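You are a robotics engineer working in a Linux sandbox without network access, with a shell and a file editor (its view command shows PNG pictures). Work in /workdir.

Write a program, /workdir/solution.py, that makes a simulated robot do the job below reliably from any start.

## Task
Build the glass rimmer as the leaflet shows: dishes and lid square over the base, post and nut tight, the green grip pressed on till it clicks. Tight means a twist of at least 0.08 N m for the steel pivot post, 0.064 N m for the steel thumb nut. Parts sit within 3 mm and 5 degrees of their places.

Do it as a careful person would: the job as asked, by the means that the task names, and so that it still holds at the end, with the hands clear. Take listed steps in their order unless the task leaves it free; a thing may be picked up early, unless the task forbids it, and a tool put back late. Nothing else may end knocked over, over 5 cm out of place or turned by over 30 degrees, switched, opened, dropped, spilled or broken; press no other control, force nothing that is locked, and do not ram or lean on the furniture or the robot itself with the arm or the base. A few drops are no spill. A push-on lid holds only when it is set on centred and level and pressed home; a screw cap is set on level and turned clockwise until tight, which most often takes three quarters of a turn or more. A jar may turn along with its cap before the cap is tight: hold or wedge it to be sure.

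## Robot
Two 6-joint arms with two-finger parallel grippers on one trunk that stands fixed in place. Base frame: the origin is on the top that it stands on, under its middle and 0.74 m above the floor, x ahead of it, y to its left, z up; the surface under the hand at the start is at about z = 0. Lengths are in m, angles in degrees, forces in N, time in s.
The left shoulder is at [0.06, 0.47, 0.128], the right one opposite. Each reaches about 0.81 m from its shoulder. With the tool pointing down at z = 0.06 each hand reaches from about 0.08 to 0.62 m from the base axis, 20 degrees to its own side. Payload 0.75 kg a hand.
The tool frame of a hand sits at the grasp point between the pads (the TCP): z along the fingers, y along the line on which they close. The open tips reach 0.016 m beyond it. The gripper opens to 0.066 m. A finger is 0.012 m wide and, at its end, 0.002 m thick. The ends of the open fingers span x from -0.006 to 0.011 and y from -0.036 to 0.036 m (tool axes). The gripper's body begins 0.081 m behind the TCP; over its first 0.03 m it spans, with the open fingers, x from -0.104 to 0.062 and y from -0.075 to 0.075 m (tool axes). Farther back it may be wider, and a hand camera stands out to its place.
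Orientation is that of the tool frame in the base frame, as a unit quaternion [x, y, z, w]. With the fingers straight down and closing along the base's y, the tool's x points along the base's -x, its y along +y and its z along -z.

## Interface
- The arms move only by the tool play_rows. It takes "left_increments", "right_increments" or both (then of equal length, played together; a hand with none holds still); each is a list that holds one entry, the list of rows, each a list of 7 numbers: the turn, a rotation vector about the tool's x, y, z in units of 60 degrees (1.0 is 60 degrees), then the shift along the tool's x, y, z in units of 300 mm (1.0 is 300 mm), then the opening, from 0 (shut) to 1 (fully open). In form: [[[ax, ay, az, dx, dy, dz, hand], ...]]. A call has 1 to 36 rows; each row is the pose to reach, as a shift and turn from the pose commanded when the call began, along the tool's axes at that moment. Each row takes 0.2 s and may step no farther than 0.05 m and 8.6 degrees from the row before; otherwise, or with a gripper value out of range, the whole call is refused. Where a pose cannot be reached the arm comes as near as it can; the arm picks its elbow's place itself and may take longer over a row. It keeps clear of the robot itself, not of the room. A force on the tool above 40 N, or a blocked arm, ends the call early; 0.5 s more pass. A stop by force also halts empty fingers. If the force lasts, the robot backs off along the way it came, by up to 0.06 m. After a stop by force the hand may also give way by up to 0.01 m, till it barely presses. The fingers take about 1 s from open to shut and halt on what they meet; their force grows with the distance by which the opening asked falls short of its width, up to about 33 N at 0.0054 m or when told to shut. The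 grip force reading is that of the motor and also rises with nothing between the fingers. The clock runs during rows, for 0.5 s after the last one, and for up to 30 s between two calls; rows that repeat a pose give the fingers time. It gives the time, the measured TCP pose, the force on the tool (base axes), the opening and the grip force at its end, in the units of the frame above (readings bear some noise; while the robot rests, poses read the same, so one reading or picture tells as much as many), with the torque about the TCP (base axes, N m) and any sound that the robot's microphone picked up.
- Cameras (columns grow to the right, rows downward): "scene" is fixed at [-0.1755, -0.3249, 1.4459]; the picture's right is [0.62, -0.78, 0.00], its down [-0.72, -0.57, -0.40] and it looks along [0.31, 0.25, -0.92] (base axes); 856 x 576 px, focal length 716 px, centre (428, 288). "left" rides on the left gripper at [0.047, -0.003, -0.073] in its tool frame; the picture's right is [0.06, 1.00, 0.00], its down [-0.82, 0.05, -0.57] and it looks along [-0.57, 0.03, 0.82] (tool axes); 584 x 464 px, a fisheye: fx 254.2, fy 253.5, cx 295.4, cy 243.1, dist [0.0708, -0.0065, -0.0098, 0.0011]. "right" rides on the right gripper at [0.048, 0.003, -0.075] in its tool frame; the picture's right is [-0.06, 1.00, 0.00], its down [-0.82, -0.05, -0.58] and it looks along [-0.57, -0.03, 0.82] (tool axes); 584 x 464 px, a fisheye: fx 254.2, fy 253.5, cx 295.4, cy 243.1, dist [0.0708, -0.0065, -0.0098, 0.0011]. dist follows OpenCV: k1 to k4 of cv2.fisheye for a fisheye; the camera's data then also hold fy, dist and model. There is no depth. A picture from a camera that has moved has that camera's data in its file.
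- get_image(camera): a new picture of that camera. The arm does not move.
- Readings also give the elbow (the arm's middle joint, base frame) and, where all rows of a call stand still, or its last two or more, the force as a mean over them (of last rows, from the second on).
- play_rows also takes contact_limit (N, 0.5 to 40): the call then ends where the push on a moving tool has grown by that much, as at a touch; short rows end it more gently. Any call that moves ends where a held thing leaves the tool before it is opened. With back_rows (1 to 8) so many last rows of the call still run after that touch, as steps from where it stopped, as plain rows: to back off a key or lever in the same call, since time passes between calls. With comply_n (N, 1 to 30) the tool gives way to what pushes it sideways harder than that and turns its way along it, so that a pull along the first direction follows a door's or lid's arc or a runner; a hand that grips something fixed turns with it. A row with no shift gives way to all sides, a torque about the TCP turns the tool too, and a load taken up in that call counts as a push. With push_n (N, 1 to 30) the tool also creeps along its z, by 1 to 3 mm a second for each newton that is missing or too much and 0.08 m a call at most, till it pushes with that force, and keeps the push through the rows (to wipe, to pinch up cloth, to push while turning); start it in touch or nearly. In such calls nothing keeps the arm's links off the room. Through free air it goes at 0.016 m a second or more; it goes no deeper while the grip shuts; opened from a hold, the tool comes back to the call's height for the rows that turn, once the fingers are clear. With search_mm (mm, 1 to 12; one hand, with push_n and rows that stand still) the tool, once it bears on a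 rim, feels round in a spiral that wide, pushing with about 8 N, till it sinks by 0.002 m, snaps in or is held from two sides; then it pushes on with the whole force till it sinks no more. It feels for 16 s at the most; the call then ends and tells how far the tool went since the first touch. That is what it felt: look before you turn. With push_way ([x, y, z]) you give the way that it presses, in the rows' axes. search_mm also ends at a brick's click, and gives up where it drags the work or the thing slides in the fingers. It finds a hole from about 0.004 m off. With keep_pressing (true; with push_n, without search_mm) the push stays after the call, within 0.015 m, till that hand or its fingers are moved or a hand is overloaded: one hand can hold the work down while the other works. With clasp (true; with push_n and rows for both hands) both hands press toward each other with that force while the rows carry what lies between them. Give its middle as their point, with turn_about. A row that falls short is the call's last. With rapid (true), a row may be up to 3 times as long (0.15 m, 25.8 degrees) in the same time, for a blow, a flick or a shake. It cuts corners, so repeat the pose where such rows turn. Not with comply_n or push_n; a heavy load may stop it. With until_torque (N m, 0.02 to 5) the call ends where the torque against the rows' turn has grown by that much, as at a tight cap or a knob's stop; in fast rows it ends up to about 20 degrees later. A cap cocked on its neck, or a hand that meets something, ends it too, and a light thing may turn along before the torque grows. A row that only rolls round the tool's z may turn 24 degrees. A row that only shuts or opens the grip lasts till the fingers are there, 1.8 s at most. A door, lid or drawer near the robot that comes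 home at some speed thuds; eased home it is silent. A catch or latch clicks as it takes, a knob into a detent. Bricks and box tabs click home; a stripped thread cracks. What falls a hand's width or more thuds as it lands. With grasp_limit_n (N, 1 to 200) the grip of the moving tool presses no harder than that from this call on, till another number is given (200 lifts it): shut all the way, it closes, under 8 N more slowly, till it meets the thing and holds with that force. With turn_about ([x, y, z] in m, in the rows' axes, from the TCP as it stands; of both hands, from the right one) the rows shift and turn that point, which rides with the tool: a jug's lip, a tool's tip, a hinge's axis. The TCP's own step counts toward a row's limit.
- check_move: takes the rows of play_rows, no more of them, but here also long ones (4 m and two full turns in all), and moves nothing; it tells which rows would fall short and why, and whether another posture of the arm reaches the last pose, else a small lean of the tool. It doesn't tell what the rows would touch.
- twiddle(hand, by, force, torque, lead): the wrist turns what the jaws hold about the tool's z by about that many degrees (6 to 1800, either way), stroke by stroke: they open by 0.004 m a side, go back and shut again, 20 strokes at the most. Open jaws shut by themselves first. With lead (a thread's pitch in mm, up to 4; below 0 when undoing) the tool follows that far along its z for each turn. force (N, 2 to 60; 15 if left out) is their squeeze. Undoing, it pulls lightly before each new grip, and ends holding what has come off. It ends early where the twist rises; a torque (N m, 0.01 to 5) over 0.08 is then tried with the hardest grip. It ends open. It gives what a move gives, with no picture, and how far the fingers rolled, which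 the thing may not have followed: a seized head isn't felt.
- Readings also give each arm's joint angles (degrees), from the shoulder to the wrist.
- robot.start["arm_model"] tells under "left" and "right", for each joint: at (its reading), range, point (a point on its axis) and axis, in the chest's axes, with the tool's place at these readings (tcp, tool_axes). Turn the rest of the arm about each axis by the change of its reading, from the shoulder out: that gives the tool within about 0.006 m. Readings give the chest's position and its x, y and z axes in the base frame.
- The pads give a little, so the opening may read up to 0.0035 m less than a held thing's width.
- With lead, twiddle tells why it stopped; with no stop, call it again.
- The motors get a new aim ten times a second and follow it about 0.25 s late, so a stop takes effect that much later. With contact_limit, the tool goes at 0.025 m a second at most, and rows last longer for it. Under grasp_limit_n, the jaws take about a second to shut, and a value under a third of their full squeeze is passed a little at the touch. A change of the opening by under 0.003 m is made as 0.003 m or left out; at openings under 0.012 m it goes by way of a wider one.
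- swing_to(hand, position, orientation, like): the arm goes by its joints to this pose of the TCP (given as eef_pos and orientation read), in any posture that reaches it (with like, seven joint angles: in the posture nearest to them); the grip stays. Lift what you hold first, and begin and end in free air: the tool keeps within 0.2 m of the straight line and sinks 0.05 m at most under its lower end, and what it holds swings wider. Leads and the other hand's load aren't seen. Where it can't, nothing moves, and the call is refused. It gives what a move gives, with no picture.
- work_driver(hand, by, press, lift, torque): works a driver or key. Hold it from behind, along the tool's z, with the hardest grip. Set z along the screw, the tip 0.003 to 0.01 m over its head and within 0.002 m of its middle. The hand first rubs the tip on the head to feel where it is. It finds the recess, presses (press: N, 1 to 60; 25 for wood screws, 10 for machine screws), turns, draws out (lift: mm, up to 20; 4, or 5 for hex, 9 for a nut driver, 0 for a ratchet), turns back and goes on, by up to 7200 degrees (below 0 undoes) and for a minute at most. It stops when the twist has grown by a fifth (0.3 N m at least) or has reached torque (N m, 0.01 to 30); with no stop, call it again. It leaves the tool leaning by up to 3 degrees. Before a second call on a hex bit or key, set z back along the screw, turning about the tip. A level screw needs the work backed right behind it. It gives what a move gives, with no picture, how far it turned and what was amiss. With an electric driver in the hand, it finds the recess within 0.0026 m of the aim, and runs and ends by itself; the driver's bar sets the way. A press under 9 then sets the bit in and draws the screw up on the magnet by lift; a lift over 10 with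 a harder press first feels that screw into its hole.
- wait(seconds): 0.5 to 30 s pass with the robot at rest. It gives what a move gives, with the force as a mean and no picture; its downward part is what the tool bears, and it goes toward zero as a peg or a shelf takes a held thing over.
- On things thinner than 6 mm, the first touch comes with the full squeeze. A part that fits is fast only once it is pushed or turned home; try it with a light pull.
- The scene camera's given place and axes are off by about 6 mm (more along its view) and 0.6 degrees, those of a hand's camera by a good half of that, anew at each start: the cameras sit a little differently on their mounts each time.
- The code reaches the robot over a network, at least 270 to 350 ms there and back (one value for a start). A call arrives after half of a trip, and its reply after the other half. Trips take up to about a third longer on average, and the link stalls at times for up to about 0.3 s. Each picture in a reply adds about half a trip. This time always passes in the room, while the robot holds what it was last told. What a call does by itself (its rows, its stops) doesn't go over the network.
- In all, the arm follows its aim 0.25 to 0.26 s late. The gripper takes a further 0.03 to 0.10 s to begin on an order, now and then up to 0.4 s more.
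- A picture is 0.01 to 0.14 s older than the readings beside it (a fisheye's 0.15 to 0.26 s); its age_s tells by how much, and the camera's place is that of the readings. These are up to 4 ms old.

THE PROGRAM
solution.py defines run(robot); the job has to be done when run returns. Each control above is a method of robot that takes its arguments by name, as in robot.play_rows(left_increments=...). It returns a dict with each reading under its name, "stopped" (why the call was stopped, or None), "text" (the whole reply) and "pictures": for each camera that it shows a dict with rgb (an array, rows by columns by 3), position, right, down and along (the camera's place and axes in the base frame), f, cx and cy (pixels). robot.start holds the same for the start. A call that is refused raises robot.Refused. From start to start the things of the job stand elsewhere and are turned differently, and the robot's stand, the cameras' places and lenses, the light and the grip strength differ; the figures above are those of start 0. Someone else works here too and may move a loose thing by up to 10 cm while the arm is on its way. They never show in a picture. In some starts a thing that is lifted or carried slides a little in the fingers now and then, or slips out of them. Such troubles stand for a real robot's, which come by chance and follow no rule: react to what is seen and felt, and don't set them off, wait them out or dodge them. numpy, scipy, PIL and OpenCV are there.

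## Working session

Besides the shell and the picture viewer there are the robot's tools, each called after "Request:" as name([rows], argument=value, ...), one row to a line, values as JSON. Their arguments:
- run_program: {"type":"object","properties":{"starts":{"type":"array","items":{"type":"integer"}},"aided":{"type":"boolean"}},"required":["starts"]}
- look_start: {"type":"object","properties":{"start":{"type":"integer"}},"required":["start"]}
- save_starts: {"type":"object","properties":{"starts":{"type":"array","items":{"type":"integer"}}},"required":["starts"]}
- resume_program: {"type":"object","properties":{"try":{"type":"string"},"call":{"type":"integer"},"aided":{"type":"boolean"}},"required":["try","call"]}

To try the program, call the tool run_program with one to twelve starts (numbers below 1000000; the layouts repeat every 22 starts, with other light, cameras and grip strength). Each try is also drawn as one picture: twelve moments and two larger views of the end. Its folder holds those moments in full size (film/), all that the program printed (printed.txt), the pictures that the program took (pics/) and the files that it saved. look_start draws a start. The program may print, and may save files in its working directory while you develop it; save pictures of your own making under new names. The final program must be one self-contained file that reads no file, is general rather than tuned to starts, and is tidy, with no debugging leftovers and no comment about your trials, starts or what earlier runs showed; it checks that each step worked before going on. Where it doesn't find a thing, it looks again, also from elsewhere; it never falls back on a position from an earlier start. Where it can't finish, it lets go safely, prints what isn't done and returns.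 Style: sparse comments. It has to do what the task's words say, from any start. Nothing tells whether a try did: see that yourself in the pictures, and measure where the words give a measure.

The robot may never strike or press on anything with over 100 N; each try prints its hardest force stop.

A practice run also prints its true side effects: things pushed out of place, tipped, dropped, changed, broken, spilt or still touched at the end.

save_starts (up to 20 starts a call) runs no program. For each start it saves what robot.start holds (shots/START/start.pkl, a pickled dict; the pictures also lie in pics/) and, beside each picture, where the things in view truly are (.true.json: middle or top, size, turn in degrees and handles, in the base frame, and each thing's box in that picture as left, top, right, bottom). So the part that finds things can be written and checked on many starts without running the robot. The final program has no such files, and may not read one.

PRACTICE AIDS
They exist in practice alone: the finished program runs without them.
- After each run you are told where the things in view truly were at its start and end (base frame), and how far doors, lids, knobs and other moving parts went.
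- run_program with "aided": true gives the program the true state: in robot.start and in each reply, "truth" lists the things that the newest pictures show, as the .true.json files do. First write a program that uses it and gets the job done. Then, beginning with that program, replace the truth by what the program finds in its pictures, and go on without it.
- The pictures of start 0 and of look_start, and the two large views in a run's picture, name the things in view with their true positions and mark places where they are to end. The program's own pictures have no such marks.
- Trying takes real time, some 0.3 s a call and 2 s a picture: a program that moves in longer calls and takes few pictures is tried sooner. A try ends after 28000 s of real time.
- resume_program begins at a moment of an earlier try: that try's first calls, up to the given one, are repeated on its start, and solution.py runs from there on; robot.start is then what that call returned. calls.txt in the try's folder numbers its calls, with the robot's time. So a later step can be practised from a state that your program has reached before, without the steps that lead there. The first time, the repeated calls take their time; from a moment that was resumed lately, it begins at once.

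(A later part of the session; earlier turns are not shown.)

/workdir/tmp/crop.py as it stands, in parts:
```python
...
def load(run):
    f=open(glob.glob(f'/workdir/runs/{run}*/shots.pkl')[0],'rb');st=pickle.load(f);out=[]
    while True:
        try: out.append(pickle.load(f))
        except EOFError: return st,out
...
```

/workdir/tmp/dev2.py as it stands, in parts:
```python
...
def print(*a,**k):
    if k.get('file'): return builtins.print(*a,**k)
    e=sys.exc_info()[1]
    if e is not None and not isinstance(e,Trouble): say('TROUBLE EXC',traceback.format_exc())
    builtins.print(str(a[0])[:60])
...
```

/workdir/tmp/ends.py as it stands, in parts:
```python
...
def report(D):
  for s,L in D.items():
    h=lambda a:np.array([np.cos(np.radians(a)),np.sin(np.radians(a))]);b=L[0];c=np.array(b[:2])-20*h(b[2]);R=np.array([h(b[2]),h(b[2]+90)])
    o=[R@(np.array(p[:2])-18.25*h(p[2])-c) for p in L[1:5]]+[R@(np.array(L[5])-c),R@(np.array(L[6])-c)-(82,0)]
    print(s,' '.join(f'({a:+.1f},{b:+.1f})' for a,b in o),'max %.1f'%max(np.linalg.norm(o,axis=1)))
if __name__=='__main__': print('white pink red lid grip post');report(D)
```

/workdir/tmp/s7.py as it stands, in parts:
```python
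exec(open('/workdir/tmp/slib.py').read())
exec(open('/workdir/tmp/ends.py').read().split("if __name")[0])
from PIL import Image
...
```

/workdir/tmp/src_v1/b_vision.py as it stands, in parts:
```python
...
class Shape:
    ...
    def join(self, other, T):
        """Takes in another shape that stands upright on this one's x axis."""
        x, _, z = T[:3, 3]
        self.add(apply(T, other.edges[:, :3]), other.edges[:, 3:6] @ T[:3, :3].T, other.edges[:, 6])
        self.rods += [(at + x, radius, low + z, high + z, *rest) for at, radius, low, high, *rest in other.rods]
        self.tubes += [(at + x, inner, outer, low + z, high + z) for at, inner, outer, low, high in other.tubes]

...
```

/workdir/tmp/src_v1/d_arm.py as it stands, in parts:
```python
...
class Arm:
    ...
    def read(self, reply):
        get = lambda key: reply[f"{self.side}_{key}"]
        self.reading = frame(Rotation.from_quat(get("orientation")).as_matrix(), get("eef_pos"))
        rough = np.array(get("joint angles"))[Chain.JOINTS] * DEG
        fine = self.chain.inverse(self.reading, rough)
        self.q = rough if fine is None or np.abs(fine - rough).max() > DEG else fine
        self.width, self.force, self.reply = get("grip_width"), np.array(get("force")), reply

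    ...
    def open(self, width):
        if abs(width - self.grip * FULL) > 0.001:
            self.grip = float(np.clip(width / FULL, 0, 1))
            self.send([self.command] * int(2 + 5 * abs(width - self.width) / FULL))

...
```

Request:
run_program(starts=[232,233,234,235,236,237,238,239,240,241,242,243])

```text
start 232: the program ran to its end; ended at 1537 s after 841 calls; force stops 0; side effects: none; picture: runs/053_start232/film.png
truly, at the start (base frame, m): black rimmer base middle [0.247, 0.029, 0.013], turned 126.0 degrees; yellow sponge ring middle [0.448, -0.456, 0.018], turned 44.0 degrees; white salt dish middle [0.202, -0.287, 0.021], turned -45.0 degrees; brass spacer middle [0.395, 0.262, 0.015], turned -159.0 degrees; pink sugar dish middle [0.426, 0.385, 0.02], turned -90.0 degrees; brass spacer middle [0.485, 0.243, 0.015], turned 159.0 degrees; red spice dish middle [0.275, 0.357, 0.02], turned 101.0 degrees; brass spacer middle [0.33, 0.188, 0.015], turned 11.0 degrees; black rimmer lid middle [0.435, -0.225, 0.022], turned 165.0 degrees; steel pivot post middle [0.315, -0.447, 0.062], turned -179.0 degrees; steel thumb nut middle [0.397, 0.212, 0.018], turned 0.0 degrees; green lid grip middle [0.203, -0.444, 0.019], turned 152.0 degrees; left rimmer board middle [0.348, 0.328, 0.005], turned -90.0 degrees; right rimmer board middle [0.353, -0.351, 0.011], turned -89.0 degrees; rimmer leaflet middle [0.616, 0.383, 0.133], turned -90.0 degrees
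truly, at the end (base frame, m): black rimmer base middle [0.239, 0.003, 0.013], turned 164.0 degrees; white salt dish middle [0.24, 0.003, 0.037], turned 165.0 degrees; brass spacer middle [0.179, 0.021, 0.064], turned 99.0 degrees; pink sugar dish middle [0.24, 0.003, 0.059], turned 165.0 degrees; brass spacer middle [0.179, 0.02, 0.042], turned -54.0 degrees; red spice dish middle [0.241, 0.004, 0.081], turned 166.0 degrees; brass spacer middle [0.179, 0.02, 0.086], turned -90.0 degrees; black rimmer lid middle [0.24, 0.003, 0.105], turned 164.0 degrees; steel pivot post middle [0.179, 0.02, 0.061], turned 73.0 degrees; steel thumb nut middle [0.179, 0.02, 0.109], turned 144.0 degrees; green lid grip middle [0.257, -0.002, 0.118], turned 125.0 degrees; left rimmer board middle [0.348, 0.328, 0.005], turned -90.0 degrees; right rimmer board middle [0.353, -0.351, 0.011], turned -89.0 degrees; rimmer leaflet middle [0.616, 0.383, 0.133], turned -90.0 degrees
The rimmer is built.

start 233: the program ran to its end; ended at 2088 s after 1100 calls; force stops 0; side effects: none; picture: runs/053_start233/film.png
truly, at the start (base frame, m): black rimmer base middle [0.264, 0.031, 0.013], turned -106.0 degrees; yellow sponge ring middle [0.476, -0.45, 0.018], turned 32.0 degrees; white salt dish middle [0.132, -0.295, 0.016], turned -177.0 degrees; brass spacer middle [0.359, 0.19, 0.015], turned 30.0 degrees; pink sugar dish middle [0.426, 0.385, 0.02], turned -90.0 degrees; brass spacer middle [0.331, 0.26, 0.015], turned 28.0 degrees; red spice dish middle [0.263, 0.444, 0.02], turned 175.0 degrees; brass spacer middle [0.188, 0.189, 0.012], turned -144.0 degrees; black rimmer lid middle [0.397, -0.232, 0.022], turned -17.0 degrees; steel pivot post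 middle [0.307, -0.433, 0.062], turned -177.0 degrees; steel thumb nut middle [0.27, 0.185, 0.018], turned 17.0 degrees; green lid grip middle [0.359, -0.455, 0.019], turned -8.0 degrees; left rimmer board middle [0.348, 0.328, 0.005], turned -90.0 degrees; rimmer leaflet middle [0.616, 0.383, 0.133], turned -90.0 degrees; right rimmer board middle [0.341, -0.336, 0.011], turned -87.0 degrees
truly, at the end (base frame, m): black rimmer base middle [0.249, -0.004, 0.013], turned 163.0 degrees; white salt dish middle [0.25, -0.004, 0.037], turned 164.0 degrees; brass spacer middle [0.189, 0.013, 0.042], turned -177.0 degrees; pink sugar dish middle [0.25, -0.004, 0.059], turned 164.0 degrees; brass spacer middle [0.189, 0.013, 0.086], turned 170.0 degrees; red spice dish middle [0.25, -0.004, 0.081], turned 165.0 degrees; black rimmer lid middle [0.249, -0.004, 0.105], turned 163.0 degrees; steel pivot post middle [0.189, 0.013, 0.061], turned 108.0 degrees; steel thumb nut middle [0.189, 0.013, 0.109], turned 175.0 degrees; green lid grip middle [0.267, -0.01, 0.118], turned -152.0 degrees; right rimmer board middle [0.339, -0.336, 0.011], turned -87.0 degrees; left rimmer board middle [0.348, 0.328, 0.005], turned -90.0 degrees; rimmer leaflet middle [0.616, 0.383, 0.133], turned -90.0 degrees
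Trouble: the black base isn't where it was.
The rimmer is built.

start 234: the program ran to its end; ended at 1741 s after 930 calls; force stops 0; side effects: none; picture: runs/053_start234/film.png
truly, at the start (base frame, m): black rimmer base middle [0.213, -0.023, 0.013], turned 116.0 degrees; yellow sponge ring middle [0.439, -0.455, 0.018], turned -58.0 degrees; white salt dish middle [0.197, -0.267, 0.019], turned -117.0 degrees; brass spacer middle [0.348, 0.272, 0.015], turned 97.0 degrees; pink sugar dish middle [0.426, 0.385, 0.02], turned -90.0 degrees; brass spacer middle [0.196, 0.243, 0.015], turned 93.0 degrees; red spice dish middle [0.24, 0.466, 0.02], turned 20.0 degrees; brass spacer middle [0.279, 0.185, 0.015], turned -123.0 degrees; black rimmer lid middle [0.487, -0.255, 0.022], turned -177.0 degrees; steel pivot post middle [0.312, -0.43, 0.062], turned 177.0 degrees; steel thumb nut middle [0.407, 0.185, 0.018], turned -169.0 degrees; green lid grip middle [0.325, -0.277, 0.019], turned 26.0 degrees; right rimmer board middle [0.357, -0.338, 0.011], turned -93.0 degrees; left rimmer board middle [0.348, 0.328, 0.005], turned -90.0 degrees; red t-shirt middle [0.429, -0.732, 0.042], its own corners (two of the hem, then the upper outer ends) [[0.306, -0.734, 0.004], [0.444, -0.712, 0.001], [0.337, -0.858, 0.002], [0.356, -0.67, 0.001]], the middle of its top edge [0.558, -0.762, 0.004], 13% lying open; rimmer leaflet middle [0.616, 0.383, 0.133], turned -90.0 degrees
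truly, at the end (base frame, m): black rimmer base middle [0.241, -0.001, 0.013], turned 165.0 degrees; white salt dish middle [0.242, -0.002, 0.037], turned 164.0 degrees; brass spacer middle [0.181, 0.016, 0.064], turned -4.0 degrees; pink sugar dish middle [0.243, 0.0, 0.059], turned 165.0 degrees; brass spacer middle [0.181, 0.015, 0.042], turned 139.0 degrees; red spice dish middle [0.243, 0.0, 0.081], turned 165.0 degrees; brass spacer middle [0.181, 0.016, 0.086], turned 144.0 degrees; black rimmer lid middle [0.243, -0.002, 0.105], turned 164.0 degrees; steel pivot post middle [0.181, 0.016, 0.061], turned 27.0 degrees; steel thumb nut middle [0.181, 0.016, 0.109], turned 85.0 degrees; green lid grip middle [0.26, -0.007, 0.118], turned 97.0 degrees; left rimmer board middle [0.348, 0.328, 0.005], turned -90.0 degrees; right rimmer board middle [0.357, -0.338, 0.011], turned -93.0 degrees; rimmer leaflet middle [0.616, 0.383, 0.133], turned -90.0 degrees
Trouble: the right arm stopped: stopped in row 8 (right hand): the held thing left the tool; the commanded pose is now the measured one.
The rimmer is built.

start 235: the program ran to its end; ended at 2326 s after 1099 calls; force stops 0; side effects: none; picture: runs/053_start235/film.png
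truly, at the start (base frame, m): black rimmer base middle [0.281, 0.081, 0.013], turned -162.0 degrees; yellow sponge ring middle [0.452, -0.396, 0.018], turned -160.0 degrees; white salt dish middle [0.172, -0.291, 0.019], turned -4.0 degrees; brass spacer middle [0.354, 0.242, 0.015], turned 121.0 degrees; pink sugar dish middle [0.404, 0.439, 0.02], turned -83.0 degrees; brass spacer middle [0.303, 0.247, 0.015], turned 125.0 degrees; red spice dish middle [0.244, 0.435, 0.02], turned 179.0 degrees; brass spacer middle [0.214, 0.216, 0.015], turned 97.0 degrees; black rimmer lid middle [0.343, -0.185, 0.022], turned 91.0 degrees; steel pivot post middle [0.315, -0.423, 0.062], turned -172.0 degrees; steel thumb nut middle [0.479, 0.319, 0.018], turned -125.0 degrees; green lid grip middle [0.208, -0.448, 0.019], turned 73.0 degrees; left rimmer board middle [0.333, 0.374, 0.005], turned -83.0 degrees; rimmer leaflet middle [0.616, 0.383, 0.133], turned -90.0 degrees; right rimmer board middle [0.342, -0.324, 0.011], turned -82.0 degrees
truly, at the end (base frame, m): black rimmer base middle [0.259, 0.003, 0.013], turned 176.0 degrees; white salt dish middle [0.261, 0.004, 0.037], turned 177.0 degrees; brass spacer middle [0.198, 0.007, 0.064], turned -79.0 degrees; pink sugar dish middle [0.261, 0.003, 0.059], turned 176.0 degrees; brass spacer middle [0.198, 0.007, 0.086], turned 42.0 degrees; red spice dish middle [0.261, 0.004, 0.081], turned 177.0 degrees; brass spacer middle [0.198, 0.007, 0.042], turned -88.0 degrees; black rimmer lid middle [0.26, 0.003, 0.105], turned 176.0 degrees; steel pivot post middle [0.197, 0.007, 0.061], turned -62.0 degrees; steel thumb nut middle [0.197, 0.007, 0.109], turned 35.0 degrees; green lid grip middle [0.279, 0.002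, 0.118], turned 68.0 degrees; right rimmer board middle [0.341, -0.324, 0.011], turned -83.0 degrees; left rimmer board middle [0.337, 0.376, 0.005], turned -84.0 degrees; rimmer leaflet middle [0.616, 0.383, 0.133], turned -90.0 degrees
Trouble: the red dish is nowhere to be seen.
Trouble: the red dish is nowhere to be seen.
Trouble: the left arm stopped: stopped in row 8 (left hand): the held thing left the tool; the commanded pose is now the measured one.
The rimmer is built.

start 236: the program ran to its end; ended at 1870 s after 1009 calls; force stops 0; side effects: none; picture: runs/053_start236/film.png
truly, at the start (base frame, m): black rimmer base middle [0.212, -0.027, 0.013], turned -49.0 degrees; yellow sponge ring middle [0.487, -0.441, 0.018], turned 103.0 degrees; white salt dish middle [0.22, -0.286, 0.02], turned -159.0 degrees; brass spacer middle [0.319, 0.244, 0.015], turned -57.0 degrees; pink sugar dish middle [0.426, 0.385, 0.02], turned -90.0 degrees; brass spacer middle [0.327, 0.199, 0.015], turned 89.0 degrees; red spice dish middle [0.27, 0.385, 0.02], turned -90.0 degrees; brass spacer middle [0.253, 0.216, 0.015], turned -143.0 degrees; black rimmer lid middle [0.427, -0.279, 0.022], turned -86.0 degrees; steel pivot post middle [0.322, -0.45, 0.062], turned -176.0 degrees; steel thumb nut middle [0.185, 0.208, 0.013], turned -80.0 degrees; green lid grip middle [0.369, -0.468, 0.019], turned 97.0 degrees; left rimmer board middle [0.348, 0.328, 0.005], turned -90.0 degrees; right rimmer board middle [0.355, -0.352, 0.011], turned -86.0 degrees; rimmer leaflet middle [0.616, 0.383, 0.133], turned -90.0 degrees
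truly, at the end (base frame, m): black rimmer base middle [0.233, -0.003, 0.013], turned 178.0 degrees; white salt dish middle [0.235, -0.003, 0.037], turned 178.0 degrees; brass spacer middle [0.171, 0.0, 0.042], turned -149.0 degrees; pink sugar dish middle [0.234, -0.003, 0.059], turned 179.0 degrees; brass spacer middle [0.171, -0.001, 0.064], turned 13.0 degrees; red spice dish middle [0.235, -0.002, 0.081], turned 179.0 degrees; brass spacer middle [0.171, -0.001, 0.086], turned 30.0 degrees; black rimmer lid middle [0.234, -0.003, 0.105], turned 177.0 degrees; steel pivot post middle [0.171, -0.001, 0.061], turned 58.0 degrees; steel thumb nut middle [0.171, -0.001, 0.109], turned 102.0 degrees; green lid grip middle [0.252, -0.004, 0.118], turned -27.0 degrees; left rimmer board middle [0.347, 0.329, 0.005], turned -90.0 degrees; right rimmer board middle [0.354, -0.352, 0.011], turned -86.0 degrees; rimmer leaflet middle [0.616, 0.383, 0.133], turned -90.0 degrees
Trouble: the left arm stopped: stopped in row 8 (left hand): the held thing left the tool; the commanded pose is now the measured one.
Trouble: the left arm stopped: stopped in row 2 (left hand): the held thing left the tool; the commanded pose is now the measured one.
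The rimmer is built.

start 237: the program ran to its end; ended at 1842 s after 1006 calls; force stops 0; side effects: none; picture: runs/053_start237/film.png
truly, at the start (base frame, m): black rimmer base middle [0.251, -0.021, 0.013], turned -148.0 degrees; yellow sponge ring middle [0.489, -0.465, 0.018], turned 120.0 degrees; white salt dish middle [0.177, -0.264, 0.018], turned 58.0 degrees; brass spacer middle [0.42, 0.253, 0.015], turned 1.0 degrees; pink sugar dish middle [0.409, 0.37, 0.02], turned -89.0 degrees; brass spacer middle [0.272, 0.19, 0.015], turned 16.0 degrees; red spice dish middle [0.231, 0.453, 0.02], turned 83.0 degrees; brass spacer middle [0.194, 0.226, 0.015], turned -172.0 degrees; black rimmer lid middle [0.455, -0.272, 0.022], turned -139.0 degrees; steel pivot post middle [0.306, -0.446, 0.062], turned 179.0 degrees; steel thumb nut middle [0.466, 0.247, 0.018], turned -1.0 degrees; green lid grip middle [0.204, -0.439, 0.019], turned 11.0 degrees; left rimmer board middle [0.332, 0.313, 0.005], turned -89.0 degrees; right rimmer board middle [0.347, -0.352, 0.011], turned -91.0 degrees; red t-shirt middle [0.429, -0.732, 0.042], its own corners (two of the hem, then the upper outer ends) [[0.306, -0.734, 0.004], [0.444, -0.712, 0.001], [0.337, -0.858, 0.002], [0.356, -0.67, 0.001]], the middle of its top edge [0.558, -0.762, 0.004], 13% lying open; rimmer leaflet middle [0.607, 0.367, 0.133], turned -89.0 degrees
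truly, at the end (base frame, m): black rimmer base middle [0.237, -0.001, 0.013], turned 167.0 degrees; white salt dish middle [0.238, -0.002, 0.037], turned 167.0 degrees; brass spacer middle [0.176, 0.014, 0.042], turned 153.0 degrees; pink sugar dish middle [0.239, -0.001, 0.059], turned 168.0 degrees; brass spacer middle [0.176, 0.013, 0.086], turned 178.0 degrees; red spice dish middle [0.239, -0.001, 0.081], turned 167.0 degrees; brass spacer middle [0.176, 0.013, 0.064], turned -122.0 degrees; black rimmer lid middle [0.238, -0.002, 0.105], turned 166.0 degrees; steel pivot post middle [0.176, 0.013, 0.061], turned 146.0 degrees; steel thumb nut middle [0.176, 0.013, 0.109], turned 133.0 degrees; green lid grip middle [0.256, -0.006, 0.118], turned -4.0 degrees; left rimmer board middle [0.332, 0.313, 0.005], turned -89.0 degrees; right rimmer board middle [0.347, -0.352, 0.011], turned -91.0 degrees; rimmer leaflet middle [0.607, 0.367, 0.133], turned -89.0 degrees
Trouble: the left arm stopped: stopped in row 2 (left hand): the held thing left the tool; the commanded pose is now the measured one.
The rimmer is built.

start 238: the program ran to its end; ended at 1902 s after 998 calls; force stops 0; side effects: none; picture: runs/053_start238/film.png
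truly, at the start (base frame, m): black rimmer base middle [0.251, -0.001, 0.013], turned 24.0 degrees; yellow sponge ring middle [0.471, -0.454, 0.018], turned 26.0 degrees; white salt dish middle [0.199, -0.289, 0.02], turned 137.0 degrees; brass spacer middle [0.392, 0.185, 0.015], turned -49.0 degrees; pink sugar dish middle [0.426, 0.385, 0.02], turned -90.0 degrees; brass spacer middle [0.322, 0.275, 0.015], turned 132.0 degrees; red spice dish middle [0.27, 0.385, 0.02], turned -90.0 degrees; brass spacer middle [0.211, 0.204, 0.015], turned 95.0 degrees; black rimmer lid middle [0.494, -0.226, 0.022], turned 131.0 degrees; steel pivot post middle [0.309, -0.427, 0.062], turned 176.0 degrees; steel thumb nut middle [0.456, 0.259, 0.018], turned -135.0 degrees; green lid grip middle [0.412, -0.351, 0.019], turned -100.0 degrees; right rimmer board middle [0.355, -0.335, 0.011], turned -94.0 degrees; left rimmer board middle [0.348, 0.328, 0.005], turned -90.0 degrees; rimmer leaflet middle [0.619, 0.369, 0.133], turned -91.0 degrees
truly, at the end (base frame, m): black rimmer base middle [0.252, 0.012, 0.013], turned 173.0 degrees; white salt dish middle [0.254, 0.012, 0.037], turned 173.0 degrees; pink sugar dish middle [0.254, 0.011, 0.059], turned 172.0 degrees; brass spacer middle [0.191, 0.019, 0.042], turned 43.0 degrees; red spice dish middle [0.254, 0.012, 0.081], turned 172.0 degrees; brass spacer middle [0.191, 0.02, 0.086], turned 16.0 degrees; black rimmer lid middle [0.253, 0.011, 0.105], turned 172.0 degrees; steel pivot post middle [0.19, 0.02, 0.061], turned -99.0 degrees; steel thumb nut middle [0.19, 0.02, 0.109], turned -51.0 degrees; green lid grip middle [0.271, 0.009, 0.118], turned 1.0 degrees; right rimmer board middle [0.354, -0.335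, 0.011], turned -94.0 degrees; left rimmer board middle [0.35, 0.328, 0.005], turned -90.0 degrees; rimmer leaflet middle [0.619, 0.369, 0.133], turned -91.0 degrees
Trouble: the black base isn't where it was.
The rimmer is built.

start 239: the program ran to its end; ended at 1879 s after 1004 calls; force stops 0; side effects: none; picture: runs/053_start239/film.png
truly, at the start (base frame, m): black rimmer base middle [0.232, 0.031, 0.013], turned 161.0 degrees; yellow sponge ring middle [0.513, -0.465, 0.018], turned -77.0 degrees; white salt dish middle [0.226, -0.347, 0.02], turned -88.0 degrees; brass spacer middle [0.309, 0.2, 0.015], turned -148.0 degrees; pink sugar dish middle [0.427, 0.383, 0.02], turned -90.0 degrees; brass spacer middle [0.278, 0.258, 0.015], turned 92.0 degrees; red spice dish middle [0.271, 0.384, 0.02], turned -90.0 degrees; brass spacer middle [0.187, 0.214, 0.012], turned 163.0 degrees; black rimmer lid middle [0.449, -0.265, 0.022], turned 161.0 degrees; steel pivot post middle [0.318, -0.463, 0.062], turned -174.0 degrees; steel thumb nut middle [0.464, 0.268, 0.018], turned 149.0 degrees; green lid grip middle [0.382, -0.472, 0.019], turned -177.0 degrees; left rimmer board middle [0.348, 0.327, 0.005], turned -90.0 degrees; right rimmer board middle [0.348, -0.364, 0.011], turned -84.0 degrees; rimmer leaflet middle [0.62, 0.38, 0.133], turned -89.0 degrees
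truly, at the end (base frame, m): black rimmer base middle [0.223, -0.003, 0.013], turned 162.0 degrees; white salt dish middle [0.224, -0.003, 0.037], turned 162.0 degrees; brass spacer middle [0.163, 0.016, 0.086], turned 9.0 degrees; pink sugar dish middle [0.224, -0.003, 0.059], turned 163.0 degrees; brass spacer middle [0.163, 0.017, 0.064], turned -6.0 degrees; red spice dish middle [0.224, -0.002, 0.081], turned 163.0 degrees; brass spacer middle [0.163, 0.016, 0.042], turned 148.0 degrees; black rimmer lid middle [0.224, -0.003, 0.105], turned 162.0 degrees; steel pivot post middle [0.163, 0.016, 0.061], turned 43.0 degrees; steel thumb nut middle [0.163, 0.016, 0.109], turned -73.0 degrees; green lid grip middle [0.241, -0.009, 0.118], turned -71.0 degrees; left rimmer board middle [0.349, 0.327, 0.005], turned -90.0 degrees; right rimmer board middle [0.348, -0.364, 0.011], turned -84.0 degrees; rimmer leaflet middle [0.62, 0.38, 0.133], turned -89.0 degrees
Trouble: the left arm stopped: stopped in row 2 (left hand): the held thing left the tool; the commanded pose is now the measured one.
Trouble: the left arm stopped: stopped in row 1 (left hand): the held thing left the tool; the commanded pose is now the measured one.
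The rimmer is built.

start 240: the program ran to its end; ended at 1720 s after 884 calls; force stops 0; side effects: none; picture: runs/053_start240/film.png
truly, at the start (base frame, m): black rimmer base middle [0.246, -0.039, 0.013], turned -40.0 degrees; yellow sponge ring middle [0.462, -0.461, 0.018], turned -163.0 degrees; white salt dish middle [0.222, -0.266, 0.02], turned 1.0 degrees; brass spacer middle [0.396, 0.277, 0.015], turned -115.0 degrees; pink sugar dish middle [0.426, 0.385, 0.02], turned -90.0 degrees; brass spacer middle [0.257, 0.191, 0.015], turned -171.0 degrees; red spice dish middle [0.234, 0.423, 0.02], turned -111.0 degrees; brass spacer middle [0.184, 0.24, 0.011], turned 57.0 degrees; black rimmer lid middle [0.502, -0.236, 0.022], turned -49.0 degrees; steel pivot post middle [0.315, -0.45, 0.062], turned -179.0 degrees; steel thumb nut middle [0.466, 0.22, 0.018], turned 154.0 degrees; green lid grip middle [0.35, -0.337, 0.019], turned 36.0 degrees; left rimmer board middle [0.348, 0.328, 0.005], turned -90.0 degrees; right rimmer board middle [0.353, -0.354, 0.011], turned -89.0 degrees; rimmer leaflet middle [0.616, 0.383, 0.133], turned -90.0 degrees
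truly, at the end (base frame, m): black rimmer base middle [0.247, 0.001, 0.013], turned 163.0 degrees; white salt dish middle [0.248, 0.001, 0.037], turned 163.0 degrees; brass spacer middle [0.187, 0.019, 0.086], turned 26.0 degrees; pink sugar dish middle [0.248, 0.001, 0.059], turned 163.0 degrees; brass spacer middle [0.187, 0.019, 0.064], turned 94.0 degrees; red spice dish middle [0.248, 0.0, 0.081], turned 163.0 degrees; brass spacer middle [0.188, 0.02, 0.042], turned 56.0 degrees; black rimmer lid middle [0.248, 0.0, 0.105], turned 163.0 degrees; steel pivot post middle [0.187, 0.02, 0.061], turned -71.0 degrees; steel thumb nut middle [0.187, 0.02, 0.109], turned -77.0 degrees; green lid grip middle [0.266, -0.005, 0.118], turned 119.0 degrees; left rimmer board middle [0.348, 0.328, 0.005], turned -90.0 degrees; right rimmer board middle [0.353, -0.354, 0.011], turned -89.0 degrees; rimmer leaflet middle [0.616, 0.383, 0.133], turned -90.0 degrees
The rimmer is built.

start 241: the program ran to its end; ended at 1614 s after 900 calls; force stops 0; side effects: none; picture: runs/053_start241/film.png
truly, at the start (base frame, m): black rimmer base middle [0.221, 0.043, 0.013], turned 164.0 degrees; yellow sponge ring middle [0.441, -0.47, 0.018], turned -79.0 degrees; white salt dish middle [0.165, -0.262, 0.018], turned -11.0 degrees; brass spacer middle [0.375, 0.269, 0.015], turned -108.0 degrees; pink sugar dish middle [0.412, 0.428, 0.02], turned -85.0 degrees; brass spacer middle [0.321, 0.194, 0.015], turned -87.0 degrees; red spice dish middle [0.27, 0.385, 0.02], turned -90.0 degrees; brass spacer middle [0.284, 0.241, 0.015], turned 28.0 degrees; black rimmer lid middle [0.355, -0.249, 0.022], turned -100.0 degrees; steel pivot post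 middle [0.295, -0.439, 0.062], turned 178.0 degrees; steel thumb nut middle [0.401, 0.215, 0.018], turned -154.0 degrees; green lid grip middle [0.481, -0.355, 0.019], turned 39.0 degrees; left rimmer board middle [0.348, 0.328, 0.005], turned -90.0 degrees; right rimmer board middle [0.339, -0.346, 0.011], turned -92.0 degrees; rimmer leaflet middle [0.616, 0.383, 0.133], turned -90.0 degrees
truly, at the end (base frame, m): black rimmer base middle [0.238, -0.003, 0.013], turned 169.0 degrees; white salt dish middle [0.24, -0.004, 0.037], turned 169.0 degrees; brass spacer middle [0.177, 0.009, 0.042], turned 140.0 degrees; pink sugar dish middle [0.239, -0.004, 0.059], turned 169.0 degrees; brass spacer middle [0.177, 0.008, 0.064], turned -175.0 degrees; red spice dish middle [0.24, -0.004, 0.081], turned 169.0 degrees; brass spacer middle [0.177, 0.008, 0.086], turned -67.0 degrees; black rimmer lid middle [0.239, -0.004, 0.105], turned 169.0 degrees; steel pivot post middle [0.177, 0.009, 0.061], turned 142.0 degrees; steel thumb nut middle [0.177, 0.009, 0.109], turned 97.0 degrees; green lid grip middle [0.257, -0.008, 0.118], turned -109.0 degrees; left rimmer board middle [0.348, 0.328, 0.005], turned -90.0 degrees; right rimmer board middle [0.339, -0.346, 0.011], turned -92.0 degrees; rimmer leaflet middle [0.616, 0.383, 0.133], turned -90.0 degrees
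The rimmer is built.

start 242: the program ran to its end; ended at 3258 s after 858 calls; force stops 0; side effects: none; picture: runs/053_start242/film.png
truly, at the start (base frame, m): black rimmer base middle [0.263, 0.028, 0.013], turned 144.0 degrees; yellow sponge ring middle [0.453, -0.416, 0.018], turned -59.0 degrees; white salt dish middle [0.182, -0.336, 0.019], turned 179.0 degrees; brass spacer middle [0.48, 0.288, 0.015], turned -90.0 degrees; pink sugar dish middle [0.411, 0.427, 0.02], turned -87.0 degrees; brass spacer middle [0.293, 0.231, 0.015], turned -86.0 degrees; red spice dish middle [0.256, 0.418, 0.02], turned -87.0 degrees; brass spacer middle [0.183, 0.227, 0.012], turned -14.0 degrees; black rimmer lid middle [0.378, -0.191, 0.022], turned 72.0 degrees; steel pivot post middle [0.319, -0.45, 0.062], turned -175.0 degrees; steel thumb nut middle [0.237, 0.216, 0.018], turned 139.0 degrees; green lid grip middle [0.339, -0.399, 0.019], turned -161.0 degrees; left rimmer board middle [0.337, 0.366, 0.005], turned -87.0 degrees; right rimmer board middle [0.351, -0.352, 0.011], turned -85.0 degrees; rimmer leaflet middle [0.616, 0.383, 0.133], turned -90.0 degrees
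truly, at the end (base frame, m): black rimmer base middle [0.268, 0.002, 0.013], turned 179.0 degrees; yellow sponge ring middle [0.453, -0.416, 0.018], turned -59.0 degrees; white salt dish middle [0.182, -0.336, 0.019], turned 179.0 degrees; brass spacer middle [0.48, 0.288, 0.015], turned -90.0 degrees; pink sugar dish middle [0.411, 0.427, 0.02], turned -87.0 degrees; brass spacer middle [0.293, 0.231, 0.015], turned -86.0 degrees; red spice dish middle [0.256, 0.418, 0.02], turned -87.0 degrees; brass spacer middle [0.183, 0.227, 0.012], turned -14.0 degrees; black rimmer lid middle [0.378, -0.191, 0.022], turned 72.0 degrees; steel pivot post middle [0.218, -0.009, 0.065], turned -50.0 degrees; steel thumb nut middle [0.237, 0.216, 0.018], turned 139.0 degrees; green lid grip middle [0.338, -0.398, 0.019], turned -161.0 degrees; right rimmer board middle [0.35, -0.352, 0.011], turned -85.0 degrees; left rimmer board middle [0.337, 0.366, 0.005], turned -87.0 degrees; rimmer leaflet middle [0.616, 0.383, 0.133], turned -90.0 degrees
Trouble: the fingers missed the steel post.
Trouble: the steel post can't be made out.
Trouble: the steel post can't be made out.
Trouble: the steel post is nowhere to be seen.
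Trouble: the steel post is nowhere to be seen.
Trouble: the steel post is nowhere to be seen.
Trouble: the steel post is nowhere to be seen.
Trouble: the steel post is nowhere to be seen.
Not done: steel post, yellow sponge, white dish, brass spacer, pink dish, brass spacer, red dish, brass spacer, black lid, steel nut, green grip, squaring the dishes and the lid

start 243: the program ran to its end; ended at 1897 s after 992 calls; force stops 0; side effects: none; picture: runs/053_start243/film.png
truly, at the start (base frame, m): black rimmer base middle [0.237, 0.028, 0.013], turned 51.0 degrees; yellow sponge ring middle [0.48, -0.46, 0.018], turned 131.0 degrees; white salt dish middle [0.215, -0.302, 0.02], turned -116.0 degrees; brass spacer middle [0.294, 0.234, 0.015], turned -99.0 degrees; pink sugar dish middle [0.421, 0.382, 0.02], turned -89.0 degrees; brass spacer middle [0.335, 0.247, 0.015], turned -176.0 degrees; red spice dish middle [0.225, 0.451, 0.02], turned 106.0 degrees; brass spacer middle [0.193, 0.207, 0.015], turned -9.0 degrees; black rimmer lid middle [0.472, -0.251, 0.022], turned -91.0 degrees; steel pivot post middle [0.299, -0.435, 0.062], turned -180.0 degrees; steel thumb nut middle [0.299, 0.185, 0.018], turned -99.0 degrees; green lid grip middle [0.224, -0.436, 0.019], turned -180.0 degrees; rimmer leaflet middle [0.616, 0.383, 0.133], turned -90.0 degrees; left rimmer board middle [0.344, 0.325, 0.005], turned -89.0 degrees; right rimmer board middle [0.338, -0.34, 0.011], turned -90.0 degrees; red t-shirt middle [0.429, -0.732, 0.042], its own corners (two of the hem, then the upper outer ends) [[0.306, -0.734, 0.004], [0.444, -0.712, 0.001], [0.337, -0.858, 0.002], [0.356, -0.67, 0.001]], the middle of its top edge [0.558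, -0.762, 0.004], 13% lying open
truly, at the end (base frame, m): black rimmer base middle [0.244, 0.005, 0.013], turned 162.0 degrees; white salt dish middle [0.246, 0.005, 0.037], turned 161.0 degrees; brass spacer middle [0.185, 0.025, 0.086], turned 167.0 degrees; pink sugar dish middle [0.246, 0.006, 0.059], turned 162.0 degrees; brass spacer middle [0.185, 0.025, 0.064], turned -35.0 degrees; red spice dish middle [0.245, 0.005, 0.081], turned 161.0 degrees; brass spacer middle [0.184, 0.026, 0.042], turned -77.0 degrees; black rimmer lid middle [0.245, 0.005, 0.105], turned 161.0 degrees; steel pivot post middle [0.185, 0.025, 0.061], turned 158.0 degrees; steel thumb nut middle [0.185, 0.025, 0.109], turned 57.0 degrees; green lid grip middle [0.263, -0.001, 0.118], turned 147.0 degrees; left rimmer board middle [0.349, 0.321, 0.005], turned -89.0 degrees; right rimmer board middle [0.338, -0.34, 0.011], turned -90.0 degrees; rimmer leaflet middle [0.616, 0.383, 0.133], turned -90.0 degrees
The rimmer is built.
```

```bash
cd /workdir
cat > tmp/e53.py <<'E'
exec(open('/workdir/tmp/ends.py').read().split("if __name")[0])
report({232:[(239,3,164),(240,3,165),(240,3,165),(241,4,166),(240,3,164),(257,-2),(179,20)],
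233:[(249,-4,163),(250,-4,164),(250,-4,164),(250,-4,165),(249,-4,163),(267,-10),(189,13)],
234:[(241,-1,165),(242,-2,164),(243,0,165),(243,0,165),(243,-2,164),(260,-7),(181,16)],
235:[(259,3,176),(261,4,177),(261,3,176),(261,4,177),(260,3,176),(279,2),(197,7)],
236:[(233,-3,178),(235,-3,178),(234,-3,179),(235,-2,179),(234,-3,177),(252,-4),(171,-1)],
237:[(237,-1,167),(238,-2,167),(239,-1,168),(239,-1,167),(238,-2,166),(256,-6),(176,13)],
238:[(252,12,173),(254,12,173),(254,11,172),(254,12,172),(253,11,172),(271,9),(190,20)],
239:[(223,-3,162),(224,-3,162),(224,-3,163),(224,-2,163),(224,-3,162),(241,-9),(163,16)],
240:[(247,1,163),(248,1,163),(248,1,163),(248,0,163),(248,0,163),(266,-5),(187,20)],
241:[(238,-3,169),(240,-4,169),(239,-4,169),(240,-4,169),(239,-4,169),(257,-8),(177,9)],
243:[(244,5,162),(246,5,161),(246,6,162),(245,5,161),(245,5,161),(263,-1),(185,25)]})
E
python tmp/e53.py; python - <<'E'
import json,glob,numpy as np
F=sorted(glob.glob('runs/053_start242/pics/*.json'),key=lambda f:int(f.split('/')[-1].split('_')[0]))
s=''
for f in F[3:62]:
    p=json.load(open(f));e=np.array(p['position'])*1e3
    s+=f"{f.split('/')[-1][:5]}({e[0]:.0f},{e[1]:.0f},{e[2]:.0f}) "
print(s)
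E
```

```text
232 (+0.8,-0.6) (+0.8,-0.6) (+0.1,-2.1) (+0.8,-0.3) (+1.3,-0.2) (+0.4,+0.2) max 2.2
233 (+0.8,-0.6) (+0.8,-0.6) (+0.8,-0.9) (+1.7,-0.0) (+1.0,+0.5) (+0.3,+1.3) max 1.7
234 (+0.5,+1.0) (+0.1,-1.5) (+0.1,-1.5) (-0.4,+0.8) (+0.1,+0.9) (+0.4,-0.9) max 1.5
235 (-0.2,-1.5) (-0.2,-0.1) (-0.2,-1.5) (+0.8,-0.1) (-0.0,-0.4) (+0.1,+0.3) max 1.5
236 (-0.2,-0.1) (+0.8,-0.4) (-0.2,-1.4) (+0.8,+0.3) (+1.0,+0.3) (+0.0,+0.2) max 1.4
237 (+0.6,+0.7) (-0.2,-0.8) (-0.2,-0.4) (+0.6,+1.1) (+0.4,+0.6) (+0.6,+0.1) max 1.2
238 (-0.2,-0.2) (-0.4,+1.1) (-0.2,+0.1) (+0.6,+1.2) (+0.8,+0.7) (+0.5,-0.4) max 1.3
239 (+0.8,-0.3) (+0.8,-0.6) (+1.1,-1.6) (+0.8,-0.3) (+1.0,+0.1) (+0.9,+0.5) max 1.9
240 (+0.8,-0.3) (+0.8,-0.3) (+0.5,+0.7) (+0.5,+0.7) (+0.1,+0.2) (+0.9,-0.6) max 1.1
241 (-0.4,+0.6) (+0.6,+0.8) (-0.4,+0.6) (+0.6,+0.8) (+0.4,+1.3) (+0.2,-0.1) max 1.3
243 (-0.1,-0.3) (+0.2,-1.6) (+0.8,+0.0) (+0.8,+0.0) (+0.1,-0.2) (+0.3,-0.8) max 1.6
006_r(222,-56,254) 010_r(241,76,141) 016_r(221,-42,222) 020_r(333,-56,142) 025_r(119,-183,238) 028_r(361,-330,246) 031_r(333,-289,246) 034_r(386,-326,247) 039_r(310,-190,248) 046_l(222,56,251) 050_l(225,-52,158) 054_l(212,79,226) 059_l(326,92,143) 063_l(120,173,248) 066_l(364,324,251) 068_l(334,276,255) 071_l(387,315,256) 075_l(304,185,253) 078_l(333,1,186) 084_l(312,89,153) 088_l(312,90,123) 090_l(313,88,102) 100_l(324,45,184) 105_l(217,54,257) 110_r(224,-61,246) 114_l(258,121,252) 117_r(267,-125,251) 121_l(373,90,254) 124_r(376,-97,249) 129_l(304,185,255) 135_r(307,-184,249) 140_l(122,171,247) 143_r(127,-181,240) 147_l(365,326,250) 150_r(373,-329,250) 154_l(336,277,255) 157_r(335,-287,248) 160_l(389,319,254) 164_r(387,-320,247) 166_r(342,-394,226) 168_r(159,4,172) 172_r(347,-411,215) 175_r(346,-411,186) 181_r(345,-412,165) 183_r(345,-412,165) 185_r(344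,-412,192) 191_l(312,11,170) 197_r(161,6,202) 208_r(164,3,175) 211_r(169,2,163) 232_r(245,34,164) 239_r(244,33,167) 252_r(158,3,222) 257_l(259,123,252) 259_l(219,54,256) 262_r(268,-124,252) 264_r(223,-61,249) 268_l(122,172,246) 271_r(178,-15,164) 
```

```bash
cd /workdir && python - <<'E'
import cv2,numpy as np,glob
ims=[]
for n in (168,185,197,208,211,232,239,252,259,271):
    im=cv2.imread(glob.glob(f'runs/053_start242/pics/{n:03d}_*.png')[0])[::-1,::-1][20:420,112:472].copy()
    im=(255*(im/255.)**.7).astype(np.uint8);cv2.putText(im,str(n),(5,20),0,.7,(0,255,255),2);ims.append(im)
cv2.imwrite('tmp/a.png',cv2.resize(np.vstack([np.hstack(ims[:5]),np.hstack(ims[5:])]),None,fx=1.1,fy=1.1,interpolation=cv2.INTER_CUBIC))
E
python - <<'E'
L=open('/workdir/runs/053_start242/calls.txt').read().split('\n')
print(' '.join(l.split()[0]+':'+l.split()[1]+l.split()[3][0] for l in L[150:215] if l))
E
```

```text
151:455.0p 152:461.4p 153:462.9p 154:466.6p 155:467.0g 156:470.1p 157:472.5p 158:475.6p 159:479.5p 160:480.9p 161:481.2g 162:483.6p 163:484.9p 164:486.2p 165:487.5p 166:488.7p 167:489.9p 168:491.2p 169:492.4p 170:493.6p 171:493.9g 172:496.8p 173:498.2p 174:498.5g 175:500.3p 176:502.1p 177:503.1p 178:504.2p 179:505.2p 180:506.2p 181:507.2p 182:508.4p 183:509.4p 184:510.5p 185:511.5p 186:512.6p 187:513.6p 188:514.6p 189:515.7p 190:519.1p 191:520.8p 192:522.2p 193:523.4p 194:523.8g 195:526.0p 196:527.2p 197:528.4p 198:529.9p 199:531.1p 200:532.3p 201:532.6g 202:535.3p 203:536.9p 204:539.4p 205:547.4p 206:550.7p 207:553.4p 208:555.0p 209:558.9p 210:561.4p 211:565.3p 212:566.7p 213:567.0g 214:572.3p 215:576.2p
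```

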